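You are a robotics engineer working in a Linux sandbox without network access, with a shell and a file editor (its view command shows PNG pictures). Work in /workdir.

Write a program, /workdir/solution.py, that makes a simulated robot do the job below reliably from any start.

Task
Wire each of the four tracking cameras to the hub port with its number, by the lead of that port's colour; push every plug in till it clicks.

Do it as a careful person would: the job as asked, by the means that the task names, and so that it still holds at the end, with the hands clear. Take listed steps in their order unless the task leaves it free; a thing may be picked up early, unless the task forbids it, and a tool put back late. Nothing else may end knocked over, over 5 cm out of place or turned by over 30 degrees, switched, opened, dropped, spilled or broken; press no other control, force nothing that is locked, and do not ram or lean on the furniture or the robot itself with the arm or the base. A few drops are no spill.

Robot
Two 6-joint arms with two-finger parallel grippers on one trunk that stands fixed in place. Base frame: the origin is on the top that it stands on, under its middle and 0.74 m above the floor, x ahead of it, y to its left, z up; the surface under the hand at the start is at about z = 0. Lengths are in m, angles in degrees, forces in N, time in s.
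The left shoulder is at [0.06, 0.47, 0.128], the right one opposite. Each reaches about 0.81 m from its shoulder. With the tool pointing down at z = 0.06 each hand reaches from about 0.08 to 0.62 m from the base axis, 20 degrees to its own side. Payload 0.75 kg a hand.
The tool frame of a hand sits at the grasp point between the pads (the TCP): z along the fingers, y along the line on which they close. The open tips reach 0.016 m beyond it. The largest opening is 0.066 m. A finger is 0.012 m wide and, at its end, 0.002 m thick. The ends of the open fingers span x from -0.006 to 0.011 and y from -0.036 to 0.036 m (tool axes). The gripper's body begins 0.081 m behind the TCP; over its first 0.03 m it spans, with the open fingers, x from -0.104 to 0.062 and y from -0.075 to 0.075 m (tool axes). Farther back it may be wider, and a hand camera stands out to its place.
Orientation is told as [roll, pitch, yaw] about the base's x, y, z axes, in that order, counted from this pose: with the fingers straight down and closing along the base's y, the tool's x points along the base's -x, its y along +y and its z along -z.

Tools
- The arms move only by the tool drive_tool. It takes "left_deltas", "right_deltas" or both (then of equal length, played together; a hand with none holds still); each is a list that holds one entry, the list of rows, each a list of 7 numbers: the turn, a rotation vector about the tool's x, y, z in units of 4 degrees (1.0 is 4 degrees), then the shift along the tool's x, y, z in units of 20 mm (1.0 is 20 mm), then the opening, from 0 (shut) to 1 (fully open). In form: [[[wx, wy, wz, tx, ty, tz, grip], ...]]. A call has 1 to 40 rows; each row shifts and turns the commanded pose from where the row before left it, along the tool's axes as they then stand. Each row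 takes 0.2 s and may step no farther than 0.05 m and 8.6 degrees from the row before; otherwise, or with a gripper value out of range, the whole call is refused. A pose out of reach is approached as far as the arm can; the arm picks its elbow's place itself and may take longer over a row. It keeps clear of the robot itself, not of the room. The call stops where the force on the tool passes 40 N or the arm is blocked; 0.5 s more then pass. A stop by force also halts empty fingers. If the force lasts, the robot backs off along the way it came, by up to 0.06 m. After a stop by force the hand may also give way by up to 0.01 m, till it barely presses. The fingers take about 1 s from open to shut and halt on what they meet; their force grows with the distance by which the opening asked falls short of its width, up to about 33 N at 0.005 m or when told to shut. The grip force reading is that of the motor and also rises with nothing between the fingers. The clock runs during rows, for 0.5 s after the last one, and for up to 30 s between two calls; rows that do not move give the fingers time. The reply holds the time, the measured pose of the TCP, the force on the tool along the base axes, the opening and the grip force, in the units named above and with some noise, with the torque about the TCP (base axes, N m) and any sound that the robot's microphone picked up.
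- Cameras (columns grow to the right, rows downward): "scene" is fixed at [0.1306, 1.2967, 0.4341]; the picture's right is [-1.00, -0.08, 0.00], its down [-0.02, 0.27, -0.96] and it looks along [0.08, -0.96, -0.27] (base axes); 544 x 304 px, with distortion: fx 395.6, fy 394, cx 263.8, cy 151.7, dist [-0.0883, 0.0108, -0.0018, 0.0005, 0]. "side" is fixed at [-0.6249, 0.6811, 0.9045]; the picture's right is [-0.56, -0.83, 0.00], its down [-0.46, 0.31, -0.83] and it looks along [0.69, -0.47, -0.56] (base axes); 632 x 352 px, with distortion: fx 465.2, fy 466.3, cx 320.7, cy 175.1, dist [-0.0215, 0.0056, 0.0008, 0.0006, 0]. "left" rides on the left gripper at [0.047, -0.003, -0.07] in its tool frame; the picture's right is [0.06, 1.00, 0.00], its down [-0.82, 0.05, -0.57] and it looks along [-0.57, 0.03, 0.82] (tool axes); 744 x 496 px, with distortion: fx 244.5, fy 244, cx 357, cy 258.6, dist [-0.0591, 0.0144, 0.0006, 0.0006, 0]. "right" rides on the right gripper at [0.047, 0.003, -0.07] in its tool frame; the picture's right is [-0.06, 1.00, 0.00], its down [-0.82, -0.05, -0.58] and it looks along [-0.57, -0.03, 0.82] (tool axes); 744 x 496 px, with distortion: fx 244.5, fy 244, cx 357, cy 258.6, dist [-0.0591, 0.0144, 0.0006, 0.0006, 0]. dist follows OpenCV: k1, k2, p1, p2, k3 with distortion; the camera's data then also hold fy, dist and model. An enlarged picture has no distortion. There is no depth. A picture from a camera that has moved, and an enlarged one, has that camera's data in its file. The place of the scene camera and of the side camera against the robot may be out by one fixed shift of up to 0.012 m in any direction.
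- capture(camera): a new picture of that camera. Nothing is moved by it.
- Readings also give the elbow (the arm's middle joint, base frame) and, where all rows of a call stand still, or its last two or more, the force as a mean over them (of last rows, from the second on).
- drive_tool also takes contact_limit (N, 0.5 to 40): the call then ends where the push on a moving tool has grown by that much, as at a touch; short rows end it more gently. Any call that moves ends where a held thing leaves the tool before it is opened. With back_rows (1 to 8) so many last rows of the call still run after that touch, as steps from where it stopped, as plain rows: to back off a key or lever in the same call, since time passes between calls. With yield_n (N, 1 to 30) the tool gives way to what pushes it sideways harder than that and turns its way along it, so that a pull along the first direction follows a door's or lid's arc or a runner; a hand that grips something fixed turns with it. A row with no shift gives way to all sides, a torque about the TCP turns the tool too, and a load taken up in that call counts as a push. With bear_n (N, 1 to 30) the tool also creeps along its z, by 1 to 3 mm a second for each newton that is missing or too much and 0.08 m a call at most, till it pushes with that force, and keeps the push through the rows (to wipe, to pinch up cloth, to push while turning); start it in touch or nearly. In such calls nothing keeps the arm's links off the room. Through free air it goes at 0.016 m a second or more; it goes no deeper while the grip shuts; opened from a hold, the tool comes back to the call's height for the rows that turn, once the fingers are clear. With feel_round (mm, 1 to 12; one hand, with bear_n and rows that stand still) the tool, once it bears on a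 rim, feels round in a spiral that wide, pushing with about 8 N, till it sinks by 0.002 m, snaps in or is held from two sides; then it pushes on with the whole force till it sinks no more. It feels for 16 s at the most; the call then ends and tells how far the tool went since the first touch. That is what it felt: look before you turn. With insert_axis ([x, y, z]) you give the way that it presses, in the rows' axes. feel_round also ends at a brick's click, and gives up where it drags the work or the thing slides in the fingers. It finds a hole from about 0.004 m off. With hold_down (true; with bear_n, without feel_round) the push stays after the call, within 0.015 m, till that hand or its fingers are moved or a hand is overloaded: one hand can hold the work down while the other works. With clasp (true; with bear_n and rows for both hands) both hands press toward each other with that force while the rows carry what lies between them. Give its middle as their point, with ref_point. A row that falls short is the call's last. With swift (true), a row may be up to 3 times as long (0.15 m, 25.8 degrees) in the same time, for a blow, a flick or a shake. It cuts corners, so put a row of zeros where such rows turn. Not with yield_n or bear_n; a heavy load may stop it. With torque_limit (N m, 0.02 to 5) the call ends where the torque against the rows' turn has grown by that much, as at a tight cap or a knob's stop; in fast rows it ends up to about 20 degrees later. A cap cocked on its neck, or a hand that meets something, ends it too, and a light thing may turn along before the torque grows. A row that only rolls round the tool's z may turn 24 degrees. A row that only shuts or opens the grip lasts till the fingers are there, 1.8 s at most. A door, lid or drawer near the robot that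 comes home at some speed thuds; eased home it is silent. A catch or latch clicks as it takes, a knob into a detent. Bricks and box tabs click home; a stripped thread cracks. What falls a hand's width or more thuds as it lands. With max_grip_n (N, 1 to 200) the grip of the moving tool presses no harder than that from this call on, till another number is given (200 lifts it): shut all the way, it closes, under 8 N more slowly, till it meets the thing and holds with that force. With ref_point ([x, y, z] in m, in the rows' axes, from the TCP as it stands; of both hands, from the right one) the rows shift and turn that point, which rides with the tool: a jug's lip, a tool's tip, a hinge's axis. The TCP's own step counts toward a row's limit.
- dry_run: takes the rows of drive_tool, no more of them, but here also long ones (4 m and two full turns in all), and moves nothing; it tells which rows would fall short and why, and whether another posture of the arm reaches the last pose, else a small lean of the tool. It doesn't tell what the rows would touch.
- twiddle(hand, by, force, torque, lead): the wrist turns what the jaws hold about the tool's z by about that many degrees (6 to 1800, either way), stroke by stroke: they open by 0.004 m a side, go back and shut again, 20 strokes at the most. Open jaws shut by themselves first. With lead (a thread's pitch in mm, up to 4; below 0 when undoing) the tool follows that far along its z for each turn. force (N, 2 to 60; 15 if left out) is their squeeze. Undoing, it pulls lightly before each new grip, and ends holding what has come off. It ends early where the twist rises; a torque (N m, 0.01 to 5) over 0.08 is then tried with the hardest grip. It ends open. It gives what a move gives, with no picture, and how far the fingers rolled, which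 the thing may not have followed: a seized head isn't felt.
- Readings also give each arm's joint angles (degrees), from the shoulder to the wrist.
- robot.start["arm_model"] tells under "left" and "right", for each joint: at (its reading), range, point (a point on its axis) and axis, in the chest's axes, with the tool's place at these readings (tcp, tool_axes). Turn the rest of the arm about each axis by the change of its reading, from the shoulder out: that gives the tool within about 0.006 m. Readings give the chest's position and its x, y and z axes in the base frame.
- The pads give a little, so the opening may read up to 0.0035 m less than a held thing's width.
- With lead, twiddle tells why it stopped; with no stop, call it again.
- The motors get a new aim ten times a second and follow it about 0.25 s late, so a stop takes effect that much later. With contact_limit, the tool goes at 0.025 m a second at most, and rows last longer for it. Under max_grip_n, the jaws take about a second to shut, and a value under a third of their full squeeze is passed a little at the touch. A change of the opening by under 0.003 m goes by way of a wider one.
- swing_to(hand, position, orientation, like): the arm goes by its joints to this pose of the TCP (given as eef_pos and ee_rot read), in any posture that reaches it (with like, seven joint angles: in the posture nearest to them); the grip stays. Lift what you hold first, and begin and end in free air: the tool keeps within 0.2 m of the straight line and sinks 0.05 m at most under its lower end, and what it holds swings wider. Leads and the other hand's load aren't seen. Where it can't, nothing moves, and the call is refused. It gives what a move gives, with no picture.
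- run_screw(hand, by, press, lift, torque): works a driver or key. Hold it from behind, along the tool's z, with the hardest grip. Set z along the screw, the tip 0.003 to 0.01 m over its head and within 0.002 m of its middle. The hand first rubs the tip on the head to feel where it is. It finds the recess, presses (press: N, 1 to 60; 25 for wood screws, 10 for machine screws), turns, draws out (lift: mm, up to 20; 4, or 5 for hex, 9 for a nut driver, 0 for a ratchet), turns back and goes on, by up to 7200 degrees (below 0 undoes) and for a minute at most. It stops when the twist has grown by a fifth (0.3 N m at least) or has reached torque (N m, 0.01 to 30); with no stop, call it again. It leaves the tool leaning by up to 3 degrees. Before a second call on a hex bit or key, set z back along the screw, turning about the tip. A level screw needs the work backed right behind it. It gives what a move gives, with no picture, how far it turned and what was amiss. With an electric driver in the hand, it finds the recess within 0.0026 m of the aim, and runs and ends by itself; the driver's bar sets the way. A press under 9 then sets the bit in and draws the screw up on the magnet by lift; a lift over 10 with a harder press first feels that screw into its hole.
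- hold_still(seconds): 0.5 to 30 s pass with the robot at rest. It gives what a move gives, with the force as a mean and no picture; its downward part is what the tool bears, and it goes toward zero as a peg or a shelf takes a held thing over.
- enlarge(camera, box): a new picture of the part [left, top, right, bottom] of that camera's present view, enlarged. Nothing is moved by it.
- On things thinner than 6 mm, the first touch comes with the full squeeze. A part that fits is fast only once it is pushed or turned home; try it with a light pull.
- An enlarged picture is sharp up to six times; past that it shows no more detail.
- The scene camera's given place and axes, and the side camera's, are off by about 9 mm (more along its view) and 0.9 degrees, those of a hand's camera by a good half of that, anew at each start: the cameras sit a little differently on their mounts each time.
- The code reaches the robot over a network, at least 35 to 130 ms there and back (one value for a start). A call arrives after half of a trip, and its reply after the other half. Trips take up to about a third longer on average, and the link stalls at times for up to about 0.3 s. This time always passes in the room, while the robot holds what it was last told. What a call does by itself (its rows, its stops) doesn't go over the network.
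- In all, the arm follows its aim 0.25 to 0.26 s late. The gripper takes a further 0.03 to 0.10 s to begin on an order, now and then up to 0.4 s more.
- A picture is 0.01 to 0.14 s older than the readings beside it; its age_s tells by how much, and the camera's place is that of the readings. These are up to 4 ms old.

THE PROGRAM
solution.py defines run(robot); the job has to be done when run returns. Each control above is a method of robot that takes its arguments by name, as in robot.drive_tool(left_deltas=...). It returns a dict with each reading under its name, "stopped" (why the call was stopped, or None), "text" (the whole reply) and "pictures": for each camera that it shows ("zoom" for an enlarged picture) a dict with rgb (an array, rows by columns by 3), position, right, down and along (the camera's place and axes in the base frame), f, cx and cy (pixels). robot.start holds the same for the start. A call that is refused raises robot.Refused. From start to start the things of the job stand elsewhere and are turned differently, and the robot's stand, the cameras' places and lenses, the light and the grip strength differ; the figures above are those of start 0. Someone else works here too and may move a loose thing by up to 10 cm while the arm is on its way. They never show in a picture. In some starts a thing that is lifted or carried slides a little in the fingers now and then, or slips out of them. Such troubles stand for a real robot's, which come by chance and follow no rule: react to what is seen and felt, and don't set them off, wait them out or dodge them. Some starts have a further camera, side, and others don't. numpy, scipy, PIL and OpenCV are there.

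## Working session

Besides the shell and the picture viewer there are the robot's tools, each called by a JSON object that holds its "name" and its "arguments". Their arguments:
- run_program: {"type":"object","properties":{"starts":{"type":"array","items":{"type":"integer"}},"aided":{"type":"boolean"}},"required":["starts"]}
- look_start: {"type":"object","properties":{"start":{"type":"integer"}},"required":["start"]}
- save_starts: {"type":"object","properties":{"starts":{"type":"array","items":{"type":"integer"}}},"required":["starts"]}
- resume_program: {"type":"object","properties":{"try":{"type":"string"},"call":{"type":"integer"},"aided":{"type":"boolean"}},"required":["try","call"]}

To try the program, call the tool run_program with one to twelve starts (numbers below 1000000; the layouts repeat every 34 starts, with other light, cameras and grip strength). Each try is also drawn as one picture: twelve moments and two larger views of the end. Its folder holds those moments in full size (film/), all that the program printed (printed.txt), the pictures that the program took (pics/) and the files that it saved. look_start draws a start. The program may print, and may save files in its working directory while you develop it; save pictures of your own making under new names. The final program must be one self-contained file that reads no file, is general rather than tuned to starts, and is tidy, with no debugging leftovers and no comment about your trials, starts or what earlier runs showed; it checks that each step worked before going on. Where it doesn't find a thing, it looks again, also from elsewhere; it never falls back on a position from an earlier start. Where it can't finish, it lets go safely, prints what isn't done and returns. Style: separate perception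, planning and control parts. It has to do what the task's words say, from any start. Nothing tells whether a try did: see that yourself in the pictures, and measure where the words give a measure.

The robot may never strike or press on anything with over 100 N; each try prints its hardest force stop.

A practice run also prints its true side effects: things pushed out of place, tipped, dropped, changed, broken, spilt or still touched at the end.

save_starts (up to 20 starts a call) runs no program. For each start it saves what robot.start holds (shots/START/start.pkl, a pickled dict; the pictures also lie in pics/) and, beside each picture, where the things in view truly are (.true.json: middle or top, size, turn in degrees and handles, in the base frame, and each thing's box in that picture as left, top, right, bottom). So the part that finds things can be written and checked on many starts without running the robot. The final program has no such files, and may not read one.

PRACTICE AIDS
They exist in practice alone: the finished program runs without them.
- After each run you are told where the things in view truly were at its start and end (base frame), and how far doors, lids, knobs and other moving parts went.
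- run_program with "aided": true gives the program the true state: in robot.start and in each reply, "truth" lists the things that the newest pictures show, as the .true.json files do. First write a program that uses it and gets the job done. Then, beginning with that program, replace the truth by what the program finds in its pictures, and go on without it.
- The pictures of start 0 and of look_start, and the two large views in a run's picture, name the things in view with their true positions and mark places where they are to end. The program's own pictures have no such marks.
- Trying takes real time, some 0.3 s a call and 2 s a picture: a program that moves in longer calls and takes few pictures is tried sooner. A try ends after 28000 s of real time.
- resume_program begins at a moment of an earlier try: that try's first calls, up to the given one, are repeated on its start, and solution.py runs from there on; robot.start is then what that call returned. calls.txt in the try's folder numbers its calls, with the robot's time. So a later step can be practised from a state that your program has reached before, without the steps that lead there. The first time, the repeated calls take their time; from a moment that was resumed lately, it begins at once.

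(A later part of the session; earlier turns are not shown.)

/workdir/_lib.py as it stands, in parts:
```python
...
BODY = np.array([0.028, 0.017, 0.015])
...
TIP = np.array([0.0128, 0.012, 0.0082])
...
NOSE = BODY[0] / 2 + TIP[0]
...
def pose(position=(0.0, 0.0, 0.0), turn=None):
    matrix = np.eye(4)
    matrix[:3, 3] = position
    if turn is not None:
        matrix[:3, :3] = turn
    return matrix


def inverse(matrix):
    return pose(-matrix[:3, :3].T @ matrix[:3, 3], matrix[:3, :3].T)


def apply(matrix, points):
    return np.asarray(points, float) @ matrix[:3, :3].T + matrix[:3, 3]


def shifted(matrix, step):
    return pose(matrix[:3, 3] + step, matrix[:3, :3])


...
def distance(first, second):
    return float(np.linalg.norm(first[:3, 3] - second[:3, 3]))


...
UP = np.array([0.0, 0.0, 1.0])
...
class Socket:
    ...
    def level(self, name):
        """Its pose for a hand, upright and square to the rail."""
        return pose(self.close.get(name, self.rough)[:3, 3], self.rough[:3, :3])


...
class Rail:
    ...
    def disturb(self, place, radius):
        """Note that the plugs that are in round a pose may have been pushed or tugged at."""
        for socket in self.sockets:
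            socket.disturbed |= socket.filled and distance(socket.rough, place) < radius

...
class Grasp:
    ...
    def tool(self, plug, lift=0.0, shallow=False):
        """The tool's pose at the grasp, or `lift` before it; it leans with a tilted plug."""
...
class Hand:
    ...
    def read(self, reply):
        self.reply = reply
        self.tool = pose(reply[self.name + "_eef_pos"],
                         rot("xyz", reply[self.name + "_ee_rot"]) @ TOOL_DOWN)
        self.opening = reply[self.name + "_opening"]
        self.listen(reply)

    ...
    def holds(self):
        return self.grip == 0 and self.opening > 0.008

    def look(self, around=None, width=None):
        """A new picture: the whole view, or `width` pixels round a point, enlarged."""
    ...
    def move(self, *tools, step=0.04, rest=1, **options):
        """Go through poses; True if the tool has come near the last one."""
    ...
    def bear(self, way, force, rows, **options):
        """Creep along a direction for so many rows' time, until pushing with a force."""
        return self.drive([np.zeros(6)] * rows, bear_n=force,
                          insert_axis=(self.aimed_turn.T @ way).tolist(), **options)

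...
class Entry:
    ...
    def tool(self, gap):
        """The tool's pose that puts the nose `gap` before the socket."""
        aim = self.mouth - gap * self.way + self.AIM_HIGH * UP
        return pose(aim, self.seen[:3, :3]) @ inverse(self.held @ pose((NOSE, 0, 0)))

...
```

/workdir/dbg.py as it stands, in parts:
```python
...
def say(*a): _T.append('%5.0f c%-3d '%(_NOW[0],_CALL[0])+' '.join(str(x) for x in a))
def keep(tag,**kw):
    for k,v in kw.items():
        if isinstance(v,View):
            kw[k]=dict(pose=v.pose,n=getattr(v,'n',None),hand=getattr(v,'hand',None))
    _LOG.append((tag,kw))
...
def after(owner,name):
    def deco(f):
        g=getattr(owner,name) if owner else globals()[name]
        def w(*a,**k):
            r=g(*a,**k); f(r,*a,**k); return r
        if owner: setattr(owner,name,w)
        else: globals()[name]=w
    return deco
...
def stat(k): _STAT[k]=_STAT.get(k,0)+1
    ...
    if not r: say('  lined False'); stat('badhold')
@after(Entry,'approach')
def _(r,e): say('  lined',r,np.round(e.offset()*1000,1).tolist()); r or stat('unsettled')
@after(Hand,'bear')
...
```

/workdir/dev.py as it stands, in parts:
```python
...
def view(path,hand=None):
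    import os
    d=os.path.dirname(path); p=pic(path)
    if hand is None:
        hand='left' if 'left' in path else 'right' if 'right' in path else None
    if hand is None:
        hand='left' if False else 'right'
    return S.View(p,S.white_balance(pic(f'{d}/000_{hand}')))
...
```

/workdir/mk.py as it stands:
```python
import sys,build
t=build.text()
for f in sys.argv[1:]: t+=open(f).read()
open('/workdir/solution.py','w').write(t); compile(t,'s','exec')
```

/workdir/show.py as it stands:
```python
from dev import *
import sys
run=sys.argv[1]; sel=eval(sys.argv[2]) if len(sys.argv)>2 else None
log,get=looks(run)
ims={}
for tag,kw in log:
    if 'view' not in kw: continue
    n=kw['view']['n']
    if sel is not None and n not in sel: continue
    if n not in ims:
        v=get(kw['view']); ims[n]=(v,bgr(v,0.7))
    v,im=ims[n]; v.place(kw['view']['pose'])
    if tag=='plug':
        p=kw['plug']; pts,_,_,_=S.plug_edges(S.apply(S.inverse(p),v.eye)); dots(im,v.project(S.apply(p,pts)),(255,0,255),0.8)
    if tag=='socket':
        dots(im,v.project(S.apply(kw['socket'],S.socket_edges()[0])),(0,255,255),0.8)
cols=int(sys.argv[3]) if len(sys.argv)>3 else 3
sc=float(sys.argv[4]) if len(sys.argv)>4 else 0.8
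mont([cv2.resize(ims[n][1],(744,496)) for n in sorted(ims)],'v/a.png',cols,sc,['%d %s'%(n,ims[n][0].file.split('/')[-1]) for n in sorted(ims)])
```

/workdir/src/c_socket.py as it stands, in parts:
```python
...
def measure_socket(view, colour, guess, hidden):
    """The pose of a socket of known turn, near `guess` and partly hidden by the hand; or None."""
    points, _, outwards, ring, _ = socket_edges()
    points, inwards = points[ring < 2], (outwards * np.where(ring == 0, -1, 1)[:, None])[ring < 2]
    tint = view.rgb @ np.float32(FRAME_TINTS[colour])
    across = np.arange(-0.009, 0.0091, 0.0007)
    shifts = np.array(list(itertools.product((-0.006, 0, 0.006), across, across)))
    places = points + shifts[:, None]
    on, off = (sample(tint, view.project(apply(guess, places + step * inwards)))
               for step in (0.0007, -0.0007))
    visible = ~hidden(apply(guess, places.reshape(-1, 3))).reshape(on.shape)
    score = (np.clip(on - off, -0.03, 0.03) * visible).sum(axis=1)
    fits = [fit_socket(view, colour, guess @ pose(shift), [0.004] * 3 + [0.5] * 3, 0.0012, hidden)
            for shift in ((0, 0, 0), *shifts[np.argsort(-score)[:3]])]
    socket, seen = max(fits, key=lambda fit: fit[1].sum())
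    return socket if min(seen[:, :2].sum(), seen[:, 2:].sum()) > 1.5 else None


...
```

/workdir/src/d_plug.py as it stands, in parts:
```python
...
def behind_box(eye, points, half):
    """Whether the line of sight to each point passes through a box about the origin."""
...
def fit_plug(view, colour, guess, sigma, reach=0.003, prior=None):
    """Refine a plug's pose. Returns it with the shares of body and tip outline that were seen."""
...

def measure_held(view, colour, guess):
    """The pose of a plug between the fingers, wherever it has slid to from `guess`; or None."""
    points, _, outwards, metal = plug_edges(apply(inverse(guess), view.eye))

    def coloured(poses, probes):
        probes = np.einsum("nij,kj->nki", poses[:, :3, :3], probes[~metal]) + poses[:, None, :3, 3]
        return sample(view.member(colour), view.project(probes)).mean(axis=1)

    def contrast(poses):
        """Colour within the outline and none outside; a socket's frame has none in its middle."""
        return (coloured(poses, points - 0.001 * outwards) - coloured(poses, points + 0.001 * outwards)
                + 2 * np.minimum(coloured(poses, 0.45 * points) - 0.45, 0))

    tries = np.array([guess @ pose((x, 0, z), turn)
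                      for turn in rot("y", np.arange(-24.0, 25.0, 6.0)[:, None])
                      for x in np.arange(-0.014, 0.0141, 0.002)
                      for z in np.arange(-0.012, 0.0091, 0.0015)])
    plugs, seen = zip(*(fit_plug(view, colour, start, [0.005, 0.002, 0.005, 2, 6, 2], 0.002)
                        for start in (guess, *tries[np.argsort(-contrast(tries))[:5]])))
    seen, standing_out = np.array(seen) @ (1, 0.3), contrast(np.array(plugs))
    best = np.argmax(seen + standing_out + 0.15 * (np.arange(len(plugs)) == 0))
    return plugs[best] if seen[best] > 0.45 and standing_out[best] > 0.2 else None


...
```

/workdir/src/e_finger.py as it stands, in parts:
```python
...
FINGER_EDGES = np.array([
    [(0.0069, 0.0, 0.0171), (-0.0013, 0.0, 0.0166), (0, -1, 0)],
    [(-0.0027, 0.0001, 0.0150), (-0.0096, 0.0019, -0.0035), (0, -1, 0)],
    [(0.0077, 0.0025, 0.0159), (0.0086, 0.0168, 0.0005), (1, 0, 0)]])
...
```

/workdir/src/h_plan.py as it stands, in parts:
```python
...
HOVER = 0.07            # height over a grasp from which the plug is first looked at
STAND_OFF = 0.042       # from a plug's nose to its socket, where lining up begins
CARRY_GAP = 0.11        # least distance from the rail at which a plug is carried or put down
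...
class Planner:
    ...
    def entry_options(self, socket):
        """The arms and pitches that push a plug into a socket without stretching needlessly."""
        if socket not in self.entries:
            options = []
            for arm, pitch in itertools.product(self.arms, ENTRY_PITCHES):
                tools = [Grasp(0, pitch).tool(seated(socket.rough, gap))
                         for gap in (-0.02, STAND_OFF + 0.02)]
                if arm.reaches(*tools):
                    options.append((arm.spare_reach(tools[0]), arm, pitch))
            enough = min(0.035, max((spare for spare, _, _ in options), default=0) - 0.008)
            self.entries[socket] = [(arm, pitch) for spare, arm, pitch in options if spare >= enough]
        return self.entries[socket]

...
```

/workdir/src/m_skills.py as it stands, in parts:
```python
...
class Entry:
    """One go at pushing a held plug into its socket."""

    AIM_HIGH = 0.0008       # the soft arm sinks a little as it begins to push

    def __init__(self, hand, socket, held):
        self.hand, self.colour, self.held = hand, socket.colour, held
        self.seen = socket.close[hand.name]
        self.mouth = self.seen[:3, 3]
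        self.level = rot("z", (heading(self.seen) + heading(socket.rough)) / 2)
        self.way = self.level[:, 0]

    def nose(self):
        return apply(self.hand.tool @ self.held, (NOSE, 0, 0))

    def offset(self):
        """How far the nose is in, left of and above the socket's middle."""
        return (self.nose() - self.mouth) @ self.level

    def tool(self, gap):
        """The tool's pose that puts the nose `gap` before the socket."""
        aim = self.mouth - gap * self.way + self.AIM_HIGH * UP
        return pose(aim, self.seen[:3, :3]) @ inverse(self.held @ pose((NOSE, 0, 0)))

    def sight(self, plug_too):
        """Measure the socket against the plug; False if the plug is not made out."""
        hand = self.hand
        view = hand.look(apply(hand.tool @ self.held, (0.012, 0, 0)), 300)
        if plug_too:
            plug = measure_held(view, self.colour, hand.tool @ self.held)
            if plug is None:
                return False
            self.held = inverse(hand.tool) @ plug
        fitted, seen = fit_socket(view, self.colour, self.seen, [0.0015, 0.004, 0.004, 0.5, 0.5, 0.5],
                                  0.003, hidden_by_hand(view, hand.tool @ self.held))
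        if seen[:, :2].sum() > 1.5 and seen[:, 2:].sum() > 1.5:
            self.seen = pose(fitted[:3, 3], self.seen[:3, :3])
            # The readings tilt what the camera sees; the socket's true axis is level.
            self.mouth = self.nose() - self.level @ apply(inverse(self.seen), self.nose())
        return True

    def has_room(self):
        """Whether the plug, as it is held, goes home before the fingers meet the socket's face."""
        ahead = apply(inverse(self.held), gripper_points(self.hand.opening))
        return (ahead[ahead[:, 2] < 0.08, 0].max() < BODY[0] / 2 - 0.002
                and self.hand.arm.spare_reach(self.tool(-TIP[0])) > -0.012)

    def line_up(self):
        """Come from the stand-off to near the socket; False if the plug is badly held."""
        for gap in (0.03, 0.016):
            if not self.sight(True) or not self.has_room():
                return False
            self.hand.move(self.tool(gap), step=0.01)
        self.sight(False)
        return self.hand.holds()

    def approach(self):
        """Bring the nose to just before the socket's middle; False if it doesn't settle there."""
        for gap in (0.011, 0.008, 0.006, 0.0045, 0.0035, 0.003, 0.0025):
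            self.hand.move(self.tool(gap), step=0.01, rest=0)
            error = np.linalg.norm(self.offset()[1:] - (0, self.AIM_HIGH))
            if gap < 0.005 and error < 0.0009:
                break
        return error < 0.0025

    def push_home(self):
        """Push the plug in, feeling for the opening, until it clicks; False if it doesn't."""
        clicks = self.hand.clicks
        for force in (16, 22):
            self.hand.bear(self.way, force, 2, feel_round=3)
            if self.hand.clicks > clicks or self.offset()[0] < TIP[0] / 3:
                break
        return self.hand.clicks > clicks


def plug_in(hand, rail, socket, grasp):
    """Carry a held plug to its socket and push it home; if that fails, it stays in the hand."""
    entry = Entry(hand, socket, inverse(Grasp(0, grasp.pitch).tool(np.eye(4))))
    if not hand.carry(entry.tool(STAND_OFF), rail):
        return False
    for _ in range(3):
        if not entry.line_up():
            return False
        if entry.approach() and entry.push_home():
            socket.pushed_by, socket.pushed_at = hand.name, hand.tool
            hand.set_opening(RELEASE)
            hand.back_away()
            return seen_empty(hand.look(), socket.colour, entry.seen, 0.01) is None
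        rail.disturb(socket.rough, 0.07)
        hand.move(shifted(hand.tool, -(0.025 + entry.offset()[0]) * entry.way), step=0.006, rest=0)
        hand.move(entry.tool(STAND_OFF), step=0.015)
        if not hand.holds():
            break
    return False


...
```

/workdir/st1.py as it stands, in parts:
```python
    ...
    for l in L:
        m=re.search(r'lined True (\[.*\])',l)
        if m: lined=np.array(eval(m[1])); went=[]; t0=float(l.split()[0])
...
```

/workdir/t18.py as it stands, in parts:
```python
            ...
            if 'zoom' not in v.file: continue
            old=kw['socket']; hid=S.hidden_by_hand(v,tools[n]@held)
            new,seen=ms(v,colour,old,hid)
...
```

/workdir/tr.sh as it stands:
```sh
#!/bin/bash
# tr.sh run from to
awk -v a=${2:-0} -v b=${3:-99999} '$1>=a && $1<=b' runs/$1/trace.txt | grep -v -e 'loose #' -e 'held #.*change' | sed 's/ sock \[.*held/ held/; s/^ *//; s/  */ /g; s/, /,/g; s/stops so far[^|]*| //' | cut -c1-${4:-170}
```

View /workdir/v/a.png

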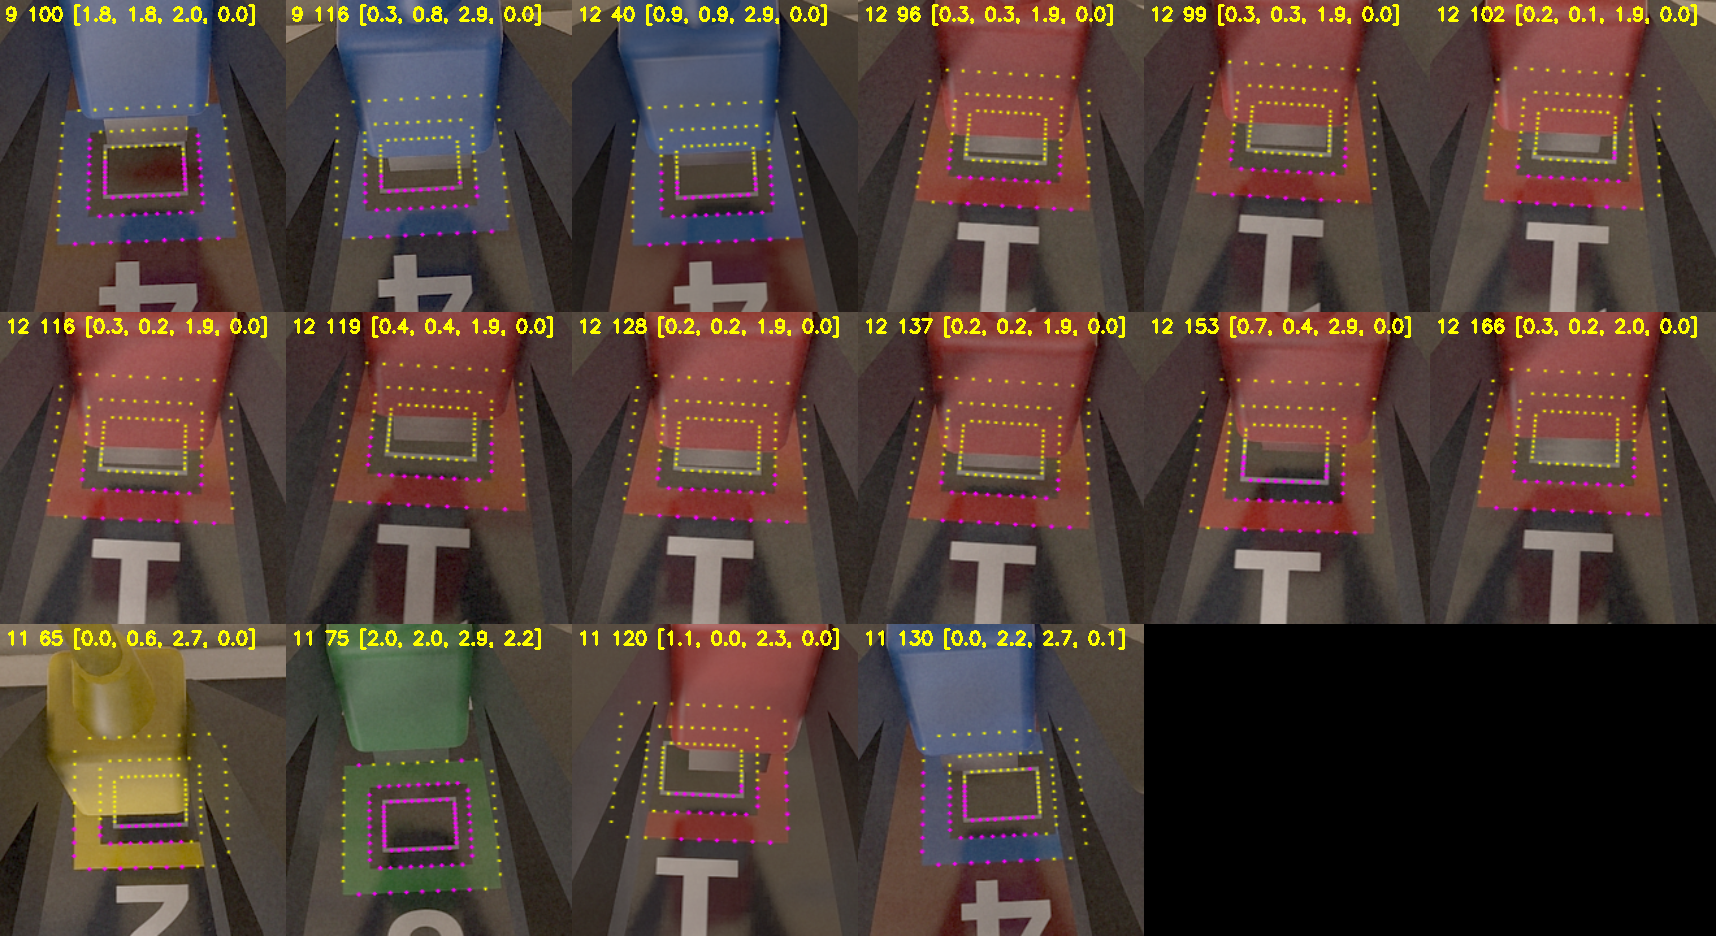

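```bash
cd /workdir && cat > ed.py <<'E'
def sub(f,a,b):
    p='/workdir/src/'+f if not f.startswith('/') else f; t=open(p).read(); assert t.count(a)==1,(f,t.count(a),a[:60]); open(p,'w').write(t.replace(a,b))
def between(f,a,b,new):
    p='/workdir/src/'+f if not f.startswith('/') else f; t=open(p).read(); i=t.index(a); j=t.index(b,i) if b else len(t); open(p,'w').write(t[:i]+new+t[j:])
E
cp -r src src_021 && python3 - <<'E'
from ed import *
between('d_plug.py','def hidden_by_hand','def colour_share','')
t=open('/workdir/src/e_finger.py').read().rstrip('\n')
t+='''


def hidden_by_hand(view, tool, plug):
    """A test of which points a held plug and the fingers beside it cover."""
    to_plug = inverse(plug)
    eye = apply(to_plug, view.eye)
    tip = np.array([NOSE - TIP[0] / 2, 0, 0])
    edge = FINGER_EDGES[1, :2] + (0, BODY[1] / 2 - 0.0008, 0)
    fingers = np.array([side * np.cross(*(apply(tool, edge * (1, side, 1)) - view.eye))
                        for side in (-1, 1)])
    fingers *= np.sign(fingers[0] @ (view.eye - tool[:3, 3]))

    def hidden(points):
        local = apply(to_plug, points)
        return (behind_box(eye, local, BODY / 2 + 0.0006)
                | behind_box(eye - tip, local - tip, TIP / 2 + 0.0003)
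                | np.any((points - view.eye) @ fingers.T > 0, axis=1))

    return hidden


'''
open('/workdir/src/e_finger.py','w').write(t)
E
sed -i 's/S.hidden_by_hand(v,tools\[n\]@held)/S.hidden_by_hand(v,tools[n],tools[n]@held)/; s/if gap<0.022 and (min.*/if (gap<0.022 and (min(seen[:, :2].sum(), seen[:, 2:].sum())<=1.5 or n%5==0)) or min(seen[:, :2].sum(), seen[:, 2:].sum())<=1.0:/' t18.py && python3 t18.py 021_start9 021_start12 021_start11
```

```text
28
```

View /workdir/v/a.png

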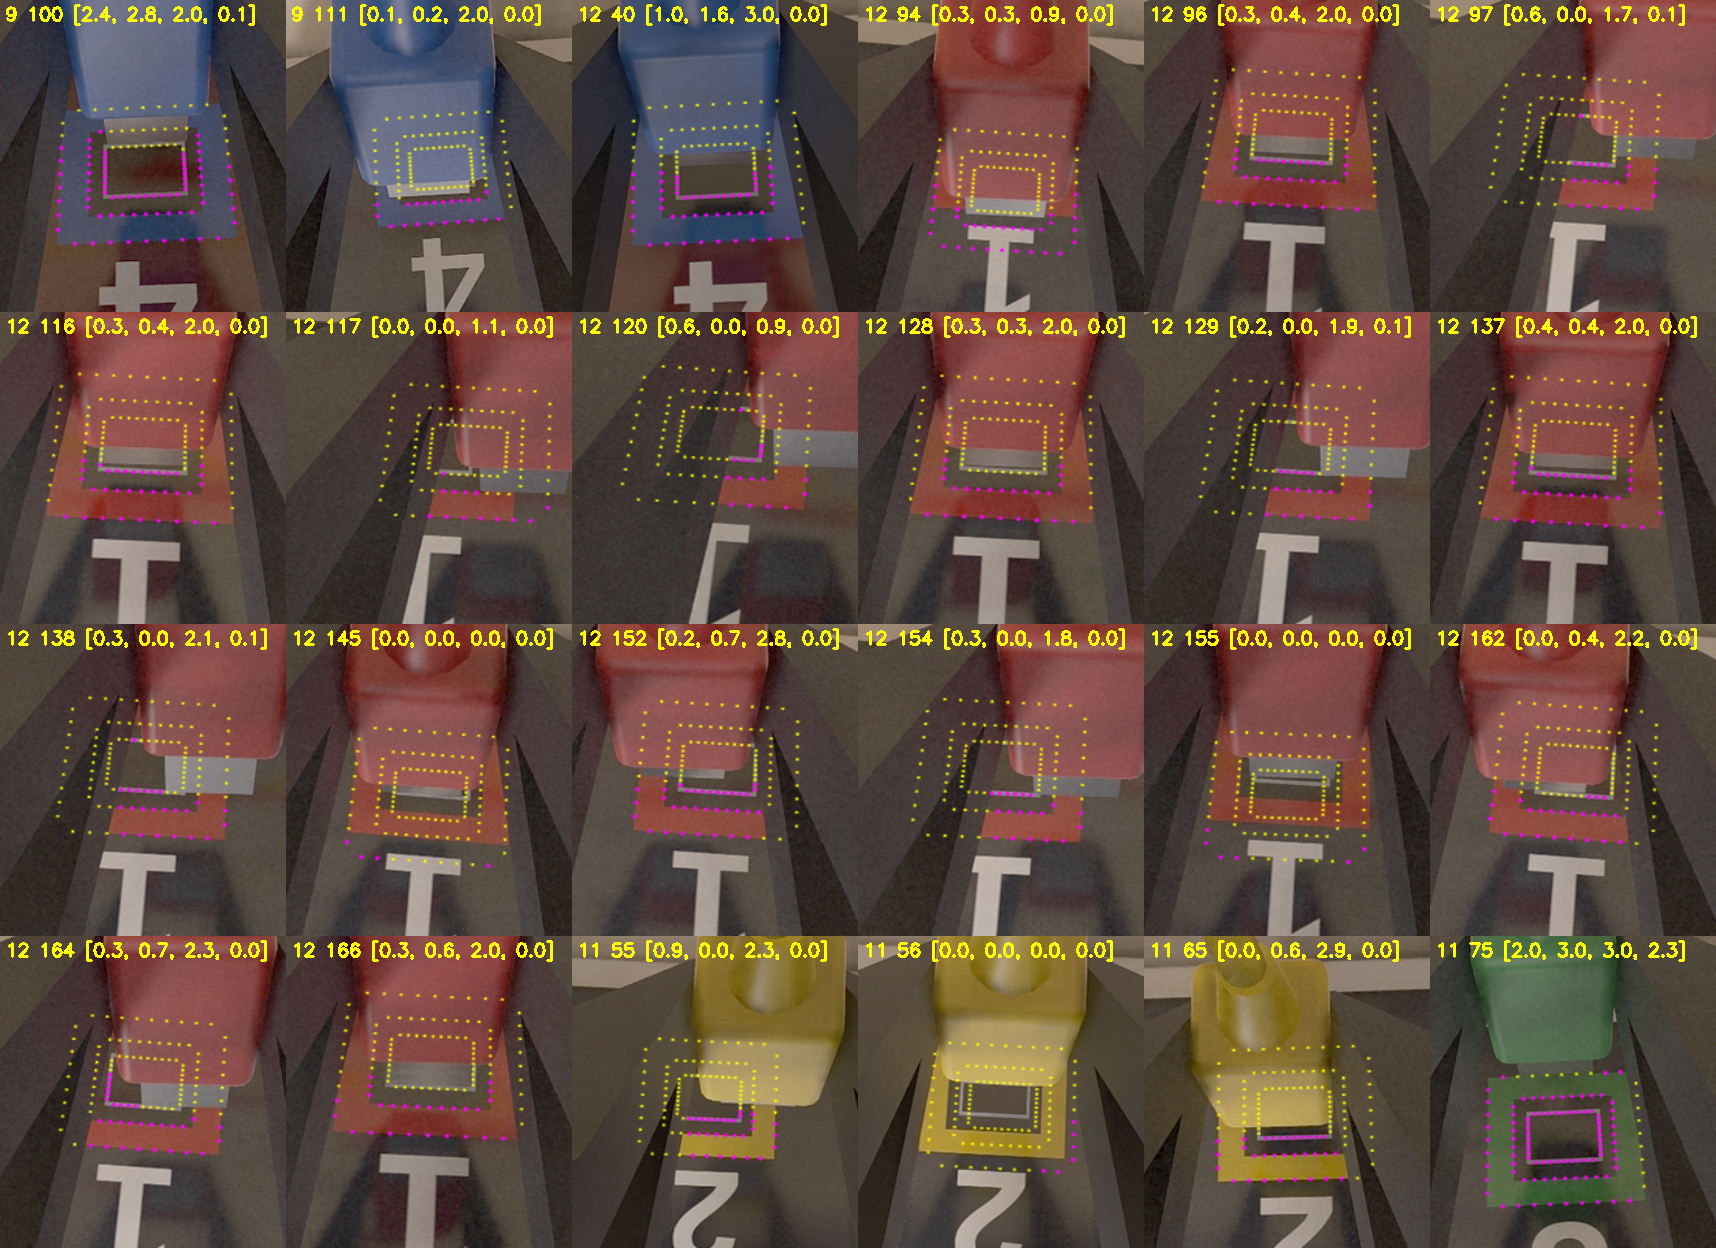

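```bash
cd /workdir && python3 show.py runs/021_start12 '[94,95,143,144,145,146,153,154,155]' 3 0.7; cp v/a.png v/b.png; python3 show.py runs/021_start11 '[53,54,55,56,57,58]' 3 0.7; grep -E 'held.* #(14[3-6]|15[3-5]) ' runs/021_start12/trace.txt | cut -c1-120
```

```text
  762 c520   held #144 change [1.3, 0.1, 2.3] [1, 6, 0]
  764 c522   held #145 change [-10.4, 1.4, 8.5] [2, -9, 1]
  817 c556   held #154 change [-1.3, 0.1, 0.1] [-1, -7, -2]
  818 c558   held #155 change [-1.5, -0.0, 7.4] [1, -13, 0]
```

View /workdir/v/b.png

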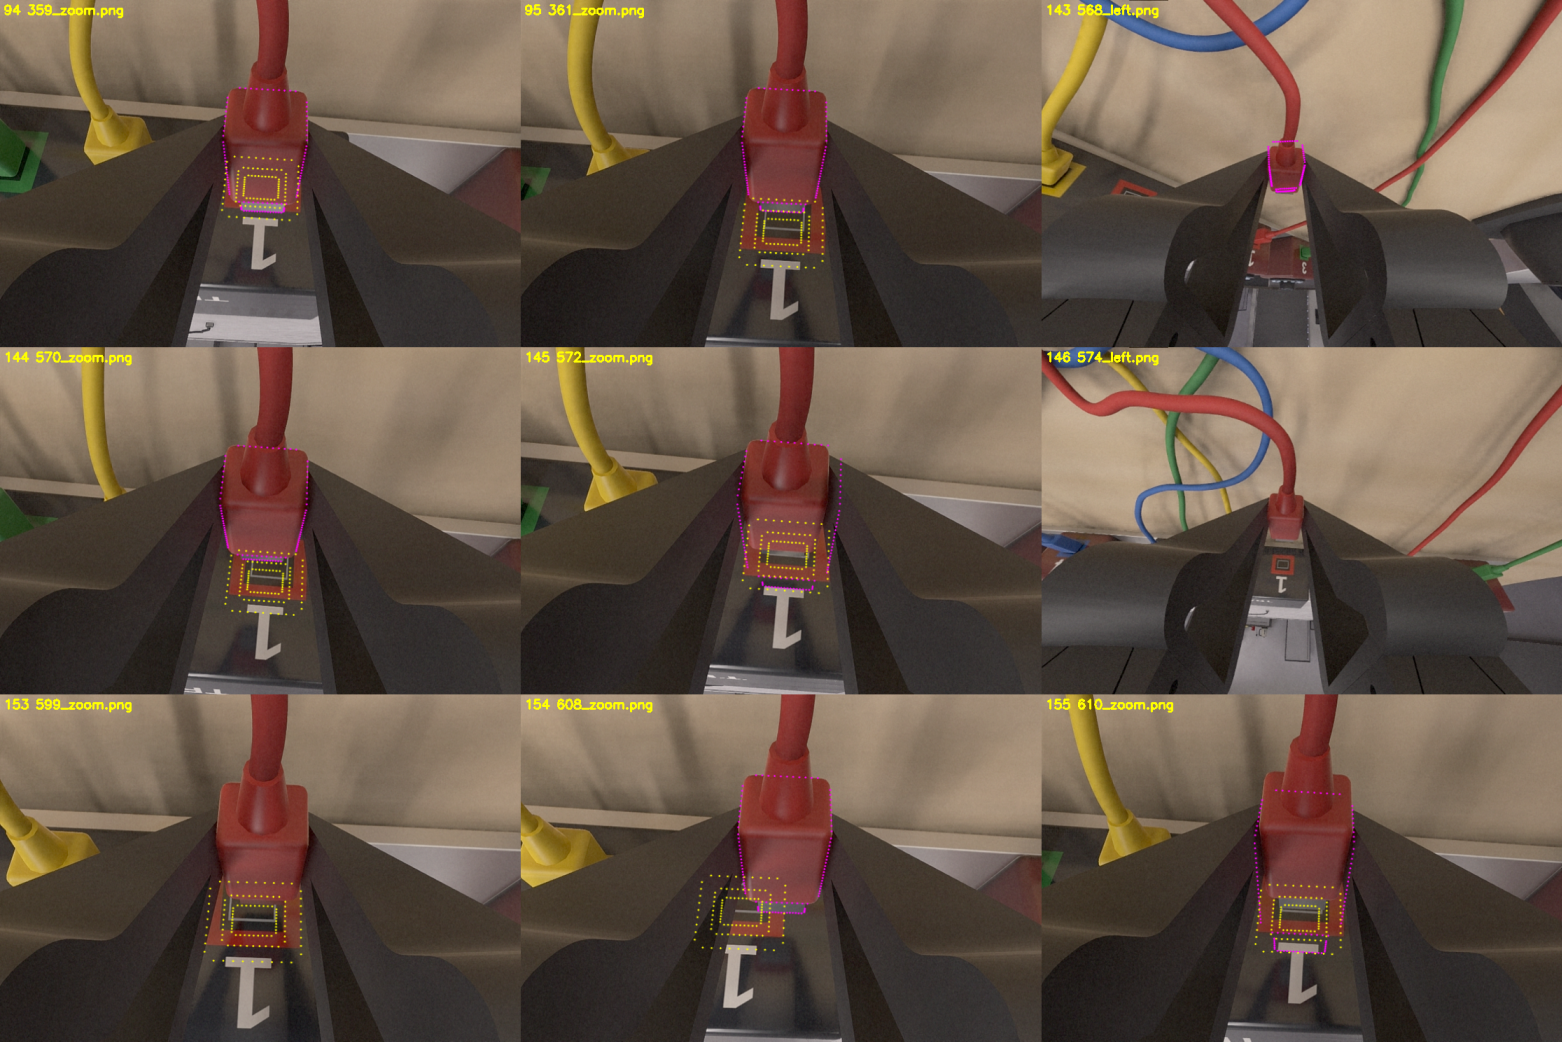

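```bash
cd /workdir && python3 - <<'E'
from ed import *
sub('c_socket.py','''    return socket if min(seen[:, :2].sum(), seen[:, 2:].sum()) > 1.5 else None
''','''    if seen[:, :2].sum() < 0.5 or seen[:, 2:].sum() < 1.5:
        return None
    if min(seen[:2].sum(axis=0)[:2]) < 1:
        # Too little is seen to tell its distance, so that stays as it was.
        ray = socket[:3, 3] - view.eye
        socket = shifted(socket, ray * ((guess - socket)[:3, 3] @ guess[:3, 0]) / (ray @ guess[:3, 0]))
    return socket
''')
sub('d_plug.py','''def measure_held(view, colour, guess):
    """The pose of a plug between the fingers, wherever it has slid to from `guess`; or None."""
''','''def confirm_held(view, colour, known):
    """The pose of a plug that has stayed between the fingers as it was, or None."""
    plug, seen = fit_plug(view, colour, known, [0.001] * 3 + [1] * 3, 0.001)
    return plug if seen[0] > 0.55 and distance(plug, known) < 0.0015 else None


def measure_held(view, colour, guess):
    """The pose of a plug between the fingers, wherever it has slid to from `guess`; or None."""
''')
sub('h_plan.py','STAND_OFF = 0.042 ','STAND_OFF = 0.055 ')
sub('h_plan.py','(-0.02, STAND_OFF + 0.02)','(-0.02, STAND_OFF + 0.01)')
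between('m_skills.py','    def sight(self, plug_too):','    def has_room','''    def sight(self, measure):
        """Measure the socket against the plug; False if `measure` doesn't make the plug out."""
        hand = self.hand
        view = hand.look(apply(hand.tool @ self.held, (0.012, 0, 0)), 300)
        plug = measure(view, self.colour, hand.tool @ self.held)
        if plug is None:
            return False
        self.held = inverse(hand.tool) @ plug
        socket = measure_socket(view, self.colour, self.seen, hidden_by_hand(view, hand.tool, plug))
        if socket is not None:
            self.seen = pose(socket[:3, 3], self.seen[:3, :3])
            # The readings tilt what the camera sees; the socket's true axis is level.
            self.mouth = self.nose() - self.level @ apply(inverse(self.seen), self.nose())
        return True

''')
between('m_skills.py','    def line_up(self):','def plug_in','''    def line_up(self):
        """Come from the stand-off to near the socket; False if the plug is badly held.

        The plug is measured first from where the socket's frame, of the same colour, is clear of it.
        """
        for gap, measure in ((STAND_OFF, measure_held), (0.034, confirm_held), (0.016, confirm_held)):
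            self.hand.move(self.tool(gap), step=0.01)
            if not (self.sight(measure) or self.sight(measure_held)) or not self.has_room():
                return False
        return self.hand.holds()

    def approach(self, aside):
        """Bring the nose to just before the socket's middle; False if it doesn't settle there."""
        for gap in (0.011, 0.008, 0.006, 0.0045, 0.0035, 0.003, 0.0025):
            self.hand.move(self.tool(gap, aside), step=0.01, rest=0)
            error = np.linalg.norm(self.offset()[1:] - aside)
            if gap < 0.005 and error < 0.0009:
                break
        return error < 0.0025

    def find_opening(self):
        """Try the nose gently in the socket, a little aside each time; True once it goes in."""
        for aside in self.AIMS:
            if self.approach(aside):
                self.hand.move(self.tool(-0.007, aside), step=0.003)
                if self.offset()[0] > 0.003:
                    return True
                self.sight(confirm_held)
            self.hand.move(shifted(self.hand.tool, -(0.018 + self.offset()[0]) * self.way), step=0.006)
        return False

    def push_home(self):
        """Push the plug in until it clicks; False if it doesn't."""
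        clicks = self.hand.clicks
        for force in (16, 22):
            self.hand.bear(self.way, force, 2, feel_round=3)
            if self.hand.clicks > clicks or self.offset()[0] < TIP[0] / 3:
                break
        return self.hand.clicks > clicks


''')
sub('m_skills.py','''    AIM_HIGH = 0.0008       # the soft arm sinks a little as it begins to push
''','''    # Where the nose aims, left of and above the socket's middle; the soft arm sinks as it pushes.
    AIMS = ((0, 0.0005), (0, 0.002), (0, -0.001))
''')
sub('m_skills.py','''    def tool(self, gap):
        """The tool's pose that puts the nose `gap` before the socket."""
        aim = self.mouth - gap * self.way + self.AIM_HIGH * UP
''','''    def tool(self, gap, aside=(0, 0)):
        """The tool's pose that puts the nose `gap` before the socket."""
        aim = self.mouth + self.level @ (-gap, *aside)
''')
sub('m_skills.py','if entry.approach() and entry.push_home():','if entry.find_opening() and entry.push_home():')
sub('m_skills.py','''        rail.disturb(socket.rough, 0.07)
''','''        socket.close[hand.name] = entry.seen
        rail.disturb(socket.rough, 0.07)
''')
sub('/workdir/dbg.py','''@after(Entry,'approach')
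def _(r,e): say(''','''@after(None,'confirm_held')
def _(r,v,c,g):
    keep('plug',view=v,plug=g if r is None else r,colour=c,guess=g,kind='held')
    if r is None: say('  held NOT CONFIRMED #%d'%v.n); stat('unconf')
@after(None,'measure_socket')
def _(r,v,c,g,h): say('  msock #%d'%v.n,None if r is None else np.round((inverse(g)@r)[:3,3]*1000,1).tolist())
@after(Entry,'find_opening')
def _(r,e): say('  opening',r,np.round(e.offset()*1000,1).tolist()); r or stat('noopen')
_sight0=Entry.sight
def _sight1(e,m):
    if e.offset()[0]>-0.009: say('  TOUCH',np.round(e.offset()*1000,1).tolist(),e.hand.reply[e.hand.name+'_wrist_force']); stat('touch')
    return _sight0(e,m)
Entry.sight=_sight1
@after(Entry,'approach')
def _(r,e,a): say(''')
E
python3 mk.py dbg.py
```

```text
(no output)
```

{"name": "run_program", "arguments": {"starts": [9,11,12]}}

```text
start 9: the program ran to its end; ended at 704 s after 523 calls; force stops 0; side effects: none; picture: runs/022_start9/film.png
truly, at the start (base frame, m): blue lead middle [0.151, 0.037, 0.003]; blue plug middle [0.165, 0.359, 0.008], turned -2.0 degrees; blue plug middle [0.137, -0.284, 0.008], turned 178.0 degrees; red lead middle [0.284, 0.109, 0.004]; red plug middle [0.228, 0.424, 0.008], turned 13.0 degrees; red plug middle [0.363, -0.195, 0.008], turned -152.0 degrees; green lead middle [0.268, -0.054, 0.004]; green plug middle [0.294, 0.265, 0.008], turned -7.0 degrees; green plug middle [0.249, -0.375, 0.008], turned 176.0 degrees; yellow lead middle [0.322, 0.054, 0.003]; yellow plug middle [0.315, 0.371, 0.008], turned 5.0 degrees; yellow plug middle [0.33, -0.262, 0.008], turned -165.0 degrees
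truly, at the end (base frame, m): blue lead middle [0.247, -0.13, 0.014]; blue plug middle [0.411, -0.055, 0.035], turned -90.0 degrees; blue plug middle [0.411, -0.195, 0.034], turned -90.0 degrees; red lead middle [0.255, 0.155, 0.012]; red plug middle [0.411, 0.235, 0.034], turned -90.0 degrees; red plug middle [0.411, 0.095, 0.034], turned -90.0 degrees; green lead middle [0.269, 0.182, 0.015]; green plug middle [0.411, 0.365, 0.034], turned -90.0 degrees; green plug middle [0.411, -0.005, 0.035], turned -90.0 degrees; yellow lead middle [0.273, -0.136, 0.013]; yellow plug middle [0.411, 0.045, 0.034], turned -90.0 degrees; yellow plug middle [0.411, -0.325, 0.034], turned -90.0 degrees
{'search': 1, 'take': 21, 'touch': 8, 'in': 8, 'gripfail': 1, 'unconf': 10, 'badhold': 1, 'down': 4, 'covered': 1, 'pull': 1, 'closefail': 1, 'noopen': 2, 'again': 1}

start 11: the program ran to its end; ended at 684 s after 587 calls; force stops 0; side effects: none; picture: runs/022_start11/film.png
truly, at the start (base frame, m): blue lead middle [0.311, 0.075, 0.004]; blue plug middle [0.334, 0.395, 0.008], turned -3.0 degrees; blue plug middle [0.252, -0.239, 0.008], turned 160.0 degrees; red lead middle [0.283, -0.116, 0.003]; red plug middle [0.249, 0.199, 0.008], turned -1.0 degrees; red plug middle [0.327, -0.431, 0.008], turned -173.0 degrees; green lead middle [0.414, 0.094, 0.004]; green plug middle [0.427, 0.411, 0.008], turned 2.0 degrees; green plug middle [0.362, -0.22, 0.008], turned 171.0 degrees; yellow lead middle [0.435, -0.084, 0.003]; yellow plug middle [0.403, 0.226, 0.008], turned 20.0 degrees; yellow plug middle [0.427, -0.401, 0.008], turned -176.0 degrees
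truly, at the end (base frame, m): blue lead middle [0.296, -0.175, 0.015]; blue plug middle [0.461, -0.105, 0.035], turned -90.0 degrees; blue plug middle [0.461, -0.245, 0.034], turned -90.0 degrees; red lead middle [0.301, 0.099, 0.013]; red plug middle [0.461, 0.185, 0.034], turned -90.0 degrees; red plug middle [0.461, 0.045, 0.034], turned -90.0 degrees; green lead middle [0.322, 0.125, 0.012]; green plug middle [0.461, 0.315, 0.034], turned -90.0 degrees; green plug middle [0.461, -0.055, 0.034], turned -90.0 degrees; yellow lead middle [0.317, -0.188, 0.013]; yellow plug middle [0.461, -0.005, 0.034], turned -90.0 degrees; yellow plug middle [0.461, -0.375, 0.034], turned -90.0 degrees
{'search': 1, 'take': 20, 'down': 6, 'unsettled': 2, 'touch': 13, 'unconf': 13, 'noopen': 4, 'in': 8, 'badhold': 1}

start 12: the program ran to its end; ended at 625 s after 456 calls; force stops 0; side effects: none; picture: runs/022_start12/film.png
truly, at the start (base frame, m): blue lead middle [0.13, -0.035, 0.003]; blue plug middle [0.112, 0.286, 0.008], turned 3.0 degrees; blue plug middle [0.149, -0.356, 0.008], turned -177.0 degrees; red lead middle [0.307, 0.126, 0.003]; red plug middle [0.319, 0.447, 0.008], turned -2.0 degrees; red plug middle [0.3, -0.195, 0.008], turned 178.0 degrees; green lead middle [0.258, 0.02, 0.003]; green plug middle [0.253, 0.341, 0.008], turned 1.0 degrees; green plug middle [0.266, -0.302, 0.008], turned -179.0 degrees; yellow lead middle [0.358, -0.06, 0.003]; yellow plug middle [0.316, 0.259, 0.01], turned 11.0 degrees; yellow plug middle [0.396, -0.379, 0.008], turned -169.0 degrees
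truly, at the end (base frame, m): blue lead middle [0.288, -0.049, 0.015]; blue plug middle [0.411, -0.055, 0.034], turned -90.0 degrees; blue plug middle [0.411, -0.195, 0.034], turned -91.0 degrees; red lead middle [0.254, 0.156, 0.012]; red plug middle [0.411, 0.235, 0.034], turned -91.0 degrees; red plug middle [0.411, 0.094, 0.035], turned -89.0 degrees; green lead middle [0.269, 0.181, 0.014]; green plug middle [0.411, 0.365, 0.034], turned -90.0 degrees; green plug middle [0.411, -0.005, 0.035], turned -90.0 degrees; yellow lead middle [0.281, -0.111, 0.012]; yellow plug middle [0.411, 0.045, 0.034], turned -90.0 degrees; yellow plug middle [0.411, -0.325, 0.034], turned -90.0 degrees
{'search': 2, 'take': 18, 'down': 4, 'unconf': 12, 'touch': 3, 'in': 8, 'short': 1, 'closefail': 2, 'unsettled': 1, 'noopen': 1}
```

```bash
cd /workdir; for s in 9 11 12; do echo == $s; ./tr.sh 022_start$s 0 9999 110 | grep -E 'TOUCH|opening|lined|home|NOT' | sed 's/^\([0-9]*\) c[0-9]* /\1 /; s/held NOT CONFIRMED/NC/; s/lined True/L/' | awk '{printf "%s | ",$0} /home|opening False|lined False$/{print ""}' | cut -c1-420; done
```

```text
== 9
79 L [-5.0,-0.4,-0.1] | 81 TOUCH [0.5,1.4,-3.2] [-14.3,-3.4,2.1] | 86 L [-4.8,0.6,1.6] | 88 opening True [5.5,0.3,0.6] | 91 home True [13.1,-0.5,-1.2] | 
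142 NC #32 | 142 lined False | 
181 L [-4.1,0.4,1.2] | 182 opening True [4.0,0.0,-0.1] | 186 home True [13.1,-0.4,-1.3] | 
240 NC #54 | 242 NC #56 | 246 L [-4.5,-0.3,0.4] | 248 opening True [3.7,-0.9,-0.7] | 251 home True [12.1,-0.8,-1.1] | 
278 NC #65 | 280 NC #67 | 285 L [-3.6,0.6,0.3] | 286 opening True [3.8,-0.4,-0.9] | 292 home True [13.5,-0.8,-1.6] | 
386 L [-4.0,0.2,1.1] | 387 opening True [5.1,-0.2,-0.7] | 391 home True [14.3,-0.1,-1.9] | 
448 L [-4.8,-0.8,0.8] | 450 TOUCH [2.6,0.1,-0.6] [-11.0,16.6,-1.0] | 457 L [-2.9,0.7,1.6] | 459 TOUCH [2.8,-0.6,0.2] [-11.6,16.7,-0.1] | 467 L [-1.3,-2.2,0.1] | 468 TOUCH [2.6,-0.4,0.0] [-10.0,14.8,0.5] | 471 opening False [-10.7,5.7,-14.4] | 
484 L [-3.6,-0.5,0.2] | 485 opening True [3.6,-0.5,-1.0] | 490 home True [13.6,-1.2,-1.5] | 
528 L [-4.9,0.1,1.1] | 530 TOUCH [1.1,1.2,-1.8] [-15.2,-10.6,2.5] | 530 NC #121 | 536 L [-2.1,0.5,2.7] | 538 TOUCH [1.2,1.2,-0.3] [-13.7,-9.7,2.5] | 538 NC #122 | 544 L [-2.7,-0.1,-0.5] | 546 TOUCH [1.0,0.9,-2.6] [-13.5,-8.9,1.8] | 546 NC #123 | 547 opening False [-5.8,-2.2,-6.2] | 
559 L [-5.0,0.1,0.8] | 561 opening True [4.3,-1.4,-0.4] | 564 home True [13.1,-2.1,-0.9] | 
620 NC #139 | 624 L [-4.5,-0.5,0.0] | 626 TOUCH [2.6,-1.0,-1.3] [-12.3,-15.4,2.2] | 626 NC #141 | 634 L [-2.7,0.1,2.7] | 635 opening True [3.2,-1.1,-0.5] | 639 home True [13.6,-2.4,-1.2] | 
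== 11
88 lined False [-1.2,-2.5,1.6] | 92 L [-4.0,0.8,1.8] | 94 TOUCH [2.8,0.9,-0.9] [-9.9,-2.2,-1.0] | 94 NC #23 | 100 L [-1.0,-0.1,-0.6] | 101 TOUCH [1.4,-0.1,-4.2] [-12.3,0.1,3.3] | 103 opening False [-10.6,-5.1,-7.0] | 
114 L [-4.5,0.4,0.4] | 115 opening True [5.2,1.1,-1.6] | 119 home True [14.2,2.4,-3.0] | 
179 L [-3.7,0.5,0.4] | 180 TOUCH [0.5,-2.0,-2.6] [-16.6,5.0,0.1] | 186 L [-2.8,-0.5,1.9] | 188 opening True [4.4,0.3,0.8] | 191 home True [13.2,0.7,-0.7] | 
224 NC #52 | 224 lined False | 
257 NC #62 | 261 L [-4.3,0.8,0.8] | 263 TOUCH [2.7,1.1,-2.3] [-7.8,-10.6,1.9] | 263 NC #64 | 270 L [-2.5,-1.9,0.8] | 271 TOUCH [2.8,1.4,0.3] [-7.3,-11.5,0.6] | 271 NC #65 | 279 L [-2.1,0.9,-0.2] | 280 TOUCH [1.6,-2.0,-5.7] [-8.2,-11.4,1.0] | 282 opening False [-11.6,-6.4,-17.1] | 
295 L [-1.8,0.4,1.3] | 296 TOUCH [1.1,1.2,-0.8] [-9.3,-10.7,1.8] | 296 NC #70 | 303 L [-3.1,-0.5,2.6] | 305 TOUCH [2.4,2.7,-1.1] [-6.9,-10.4,0.7] | 305 NC #71 | 312 lined False [-3.6,-1.3,-4.0] | 313 opening False [-14.7,-4.3,-15.0] | 
320 NC #74 | 326 L [-2.6,-0.1,0.4] | 327 TOUCH [0.7,3.6,0.2] [-11.8,-13.8,1.0] | 327 NC #76 | 334 L [-2.3,0.3,1.1] | 336 TOUCH [0.8,3.0,1.2] [-12.0,-12.1,1.0] | 336 NC #77 | 343 L [-2.1,1.3,0.3] | 345 TOUCH [0.7,0.4,-6.9] [-10.5,-13.7,1.7] | 345 NC #78 | 346 opening False [-7.4,-7.1,-18.1] | 
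378 L [-1.7,-0.3,2.7] | 379 opening True [4.2,1.6,0.1] | 384 home True [15.2,4.4,-1.2] | 
413 L [-3.5,0.5,0.2] | 414 TOUCH [2.8,0.8,0.7] [-9.7,-10.0,-0.1] | 422 L [-0.9,-0.0,1.9] | 423 TOUCH [1.4,0.2,-1.7] [-8.7,-9.9,-0.2] | 429 L [-2.4,0.5,-1.7] | 430 opening True [3.9,0.3,-2.0] | 434 home True [13.9,1.5,-1.9] | 
464 NC #105 | 468 L [-4.6,0.2,0.8] | 469 opening True [5.0,0.2,-0.2] | 473 home True [13.1,0.6,-0.5] | 
530 NC #120 | 534 L [-3.0,-0.6,0.0] | 536 opening True [4.3,-0.1,0.6] | 540 home True [10.5,-0.1,-0.3] | 
579 L [-2.0,-0.2,0.9] | 581 opening True [3.4,1.4,-0.7] | 585 home True [14.6,3.4,-2.0] | 
651 L [-4.3,0.5,0.5] | 652 opening True [3.8,1.7,-1.1] | 656 home True [13.9,3.6,-1.2] | 
== 12
97 NC #22 | 104 L [-0.9,1.1,1.8] | 105 TOUCH [2.9,-0.1,-1.7] [-8.7,-2.0,0.4] | 105 NC #24 | 111 L [-3.6,0.4,1.8] | 113 opening True [4.1,-0.2,-0.6] | 117 home True [14.2,0.0,-2.5] | 
152 L [-5.2,-0.2,0.4] | 154 opening True [3.5,-0.5,-0.2] | 158 home True [13.3,-0.6,-1.7] | 
190 NC #42 | 194 L [-5.0,0.1,0.8] | 196 opening True [4.8,1.7,-1.1] | 200 home True [13.9,1.8,-1.5] | 
259 NC #56 | 264 L [-5.1,0.2,-0.1] | 266 opening True [4.4,-0.1,-0.5] | 270 home True [14.1,0.3,-1.3] | 
308 L [-1.9,0.1,0.7] | 309 opening True [4.6,-0.8,-0.1] | 313 home True [13.4,-0.8,-2.2] | 
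374 NC #81 | 376 NC #83 | 380 L [-5.3,-0.3,0.2] | 382 opening True [4.0,-0.8,0.3] | 386 home True [13.1,-1.1,-1.7] | 
495 NC #106 | 498 NC #108 | 502 L [-4.8,0.1,0.6] | 504 TOUCH [2.5,-1.0,1.4] [-11.8,11.7,3.4] | 504 NC #110 | 512 lined False [-2.7,2.0,0.4] | 519 L [-1.2,-1.0,-0.6] | 521 TOUCH [-1.1,-1.2,-1.5] [-10.1,8.8,4.2] | 521 NC #111 | 522 opening False [-7.2,6.2,-10.9] | 
528 NC #113 | 531 NC #115 | 536 L [-3.9,-0.3,0.7] | 538 opening True [3.5,-1.2,0.1] | 542 home True [12.1,-1.2,-0.6] | 
587 L [-4.3,0.2,-0.3] | 589 opening True [3.6,0.3,-0.6] | 594 home True [13.8,0.1,-1.1] | 
```

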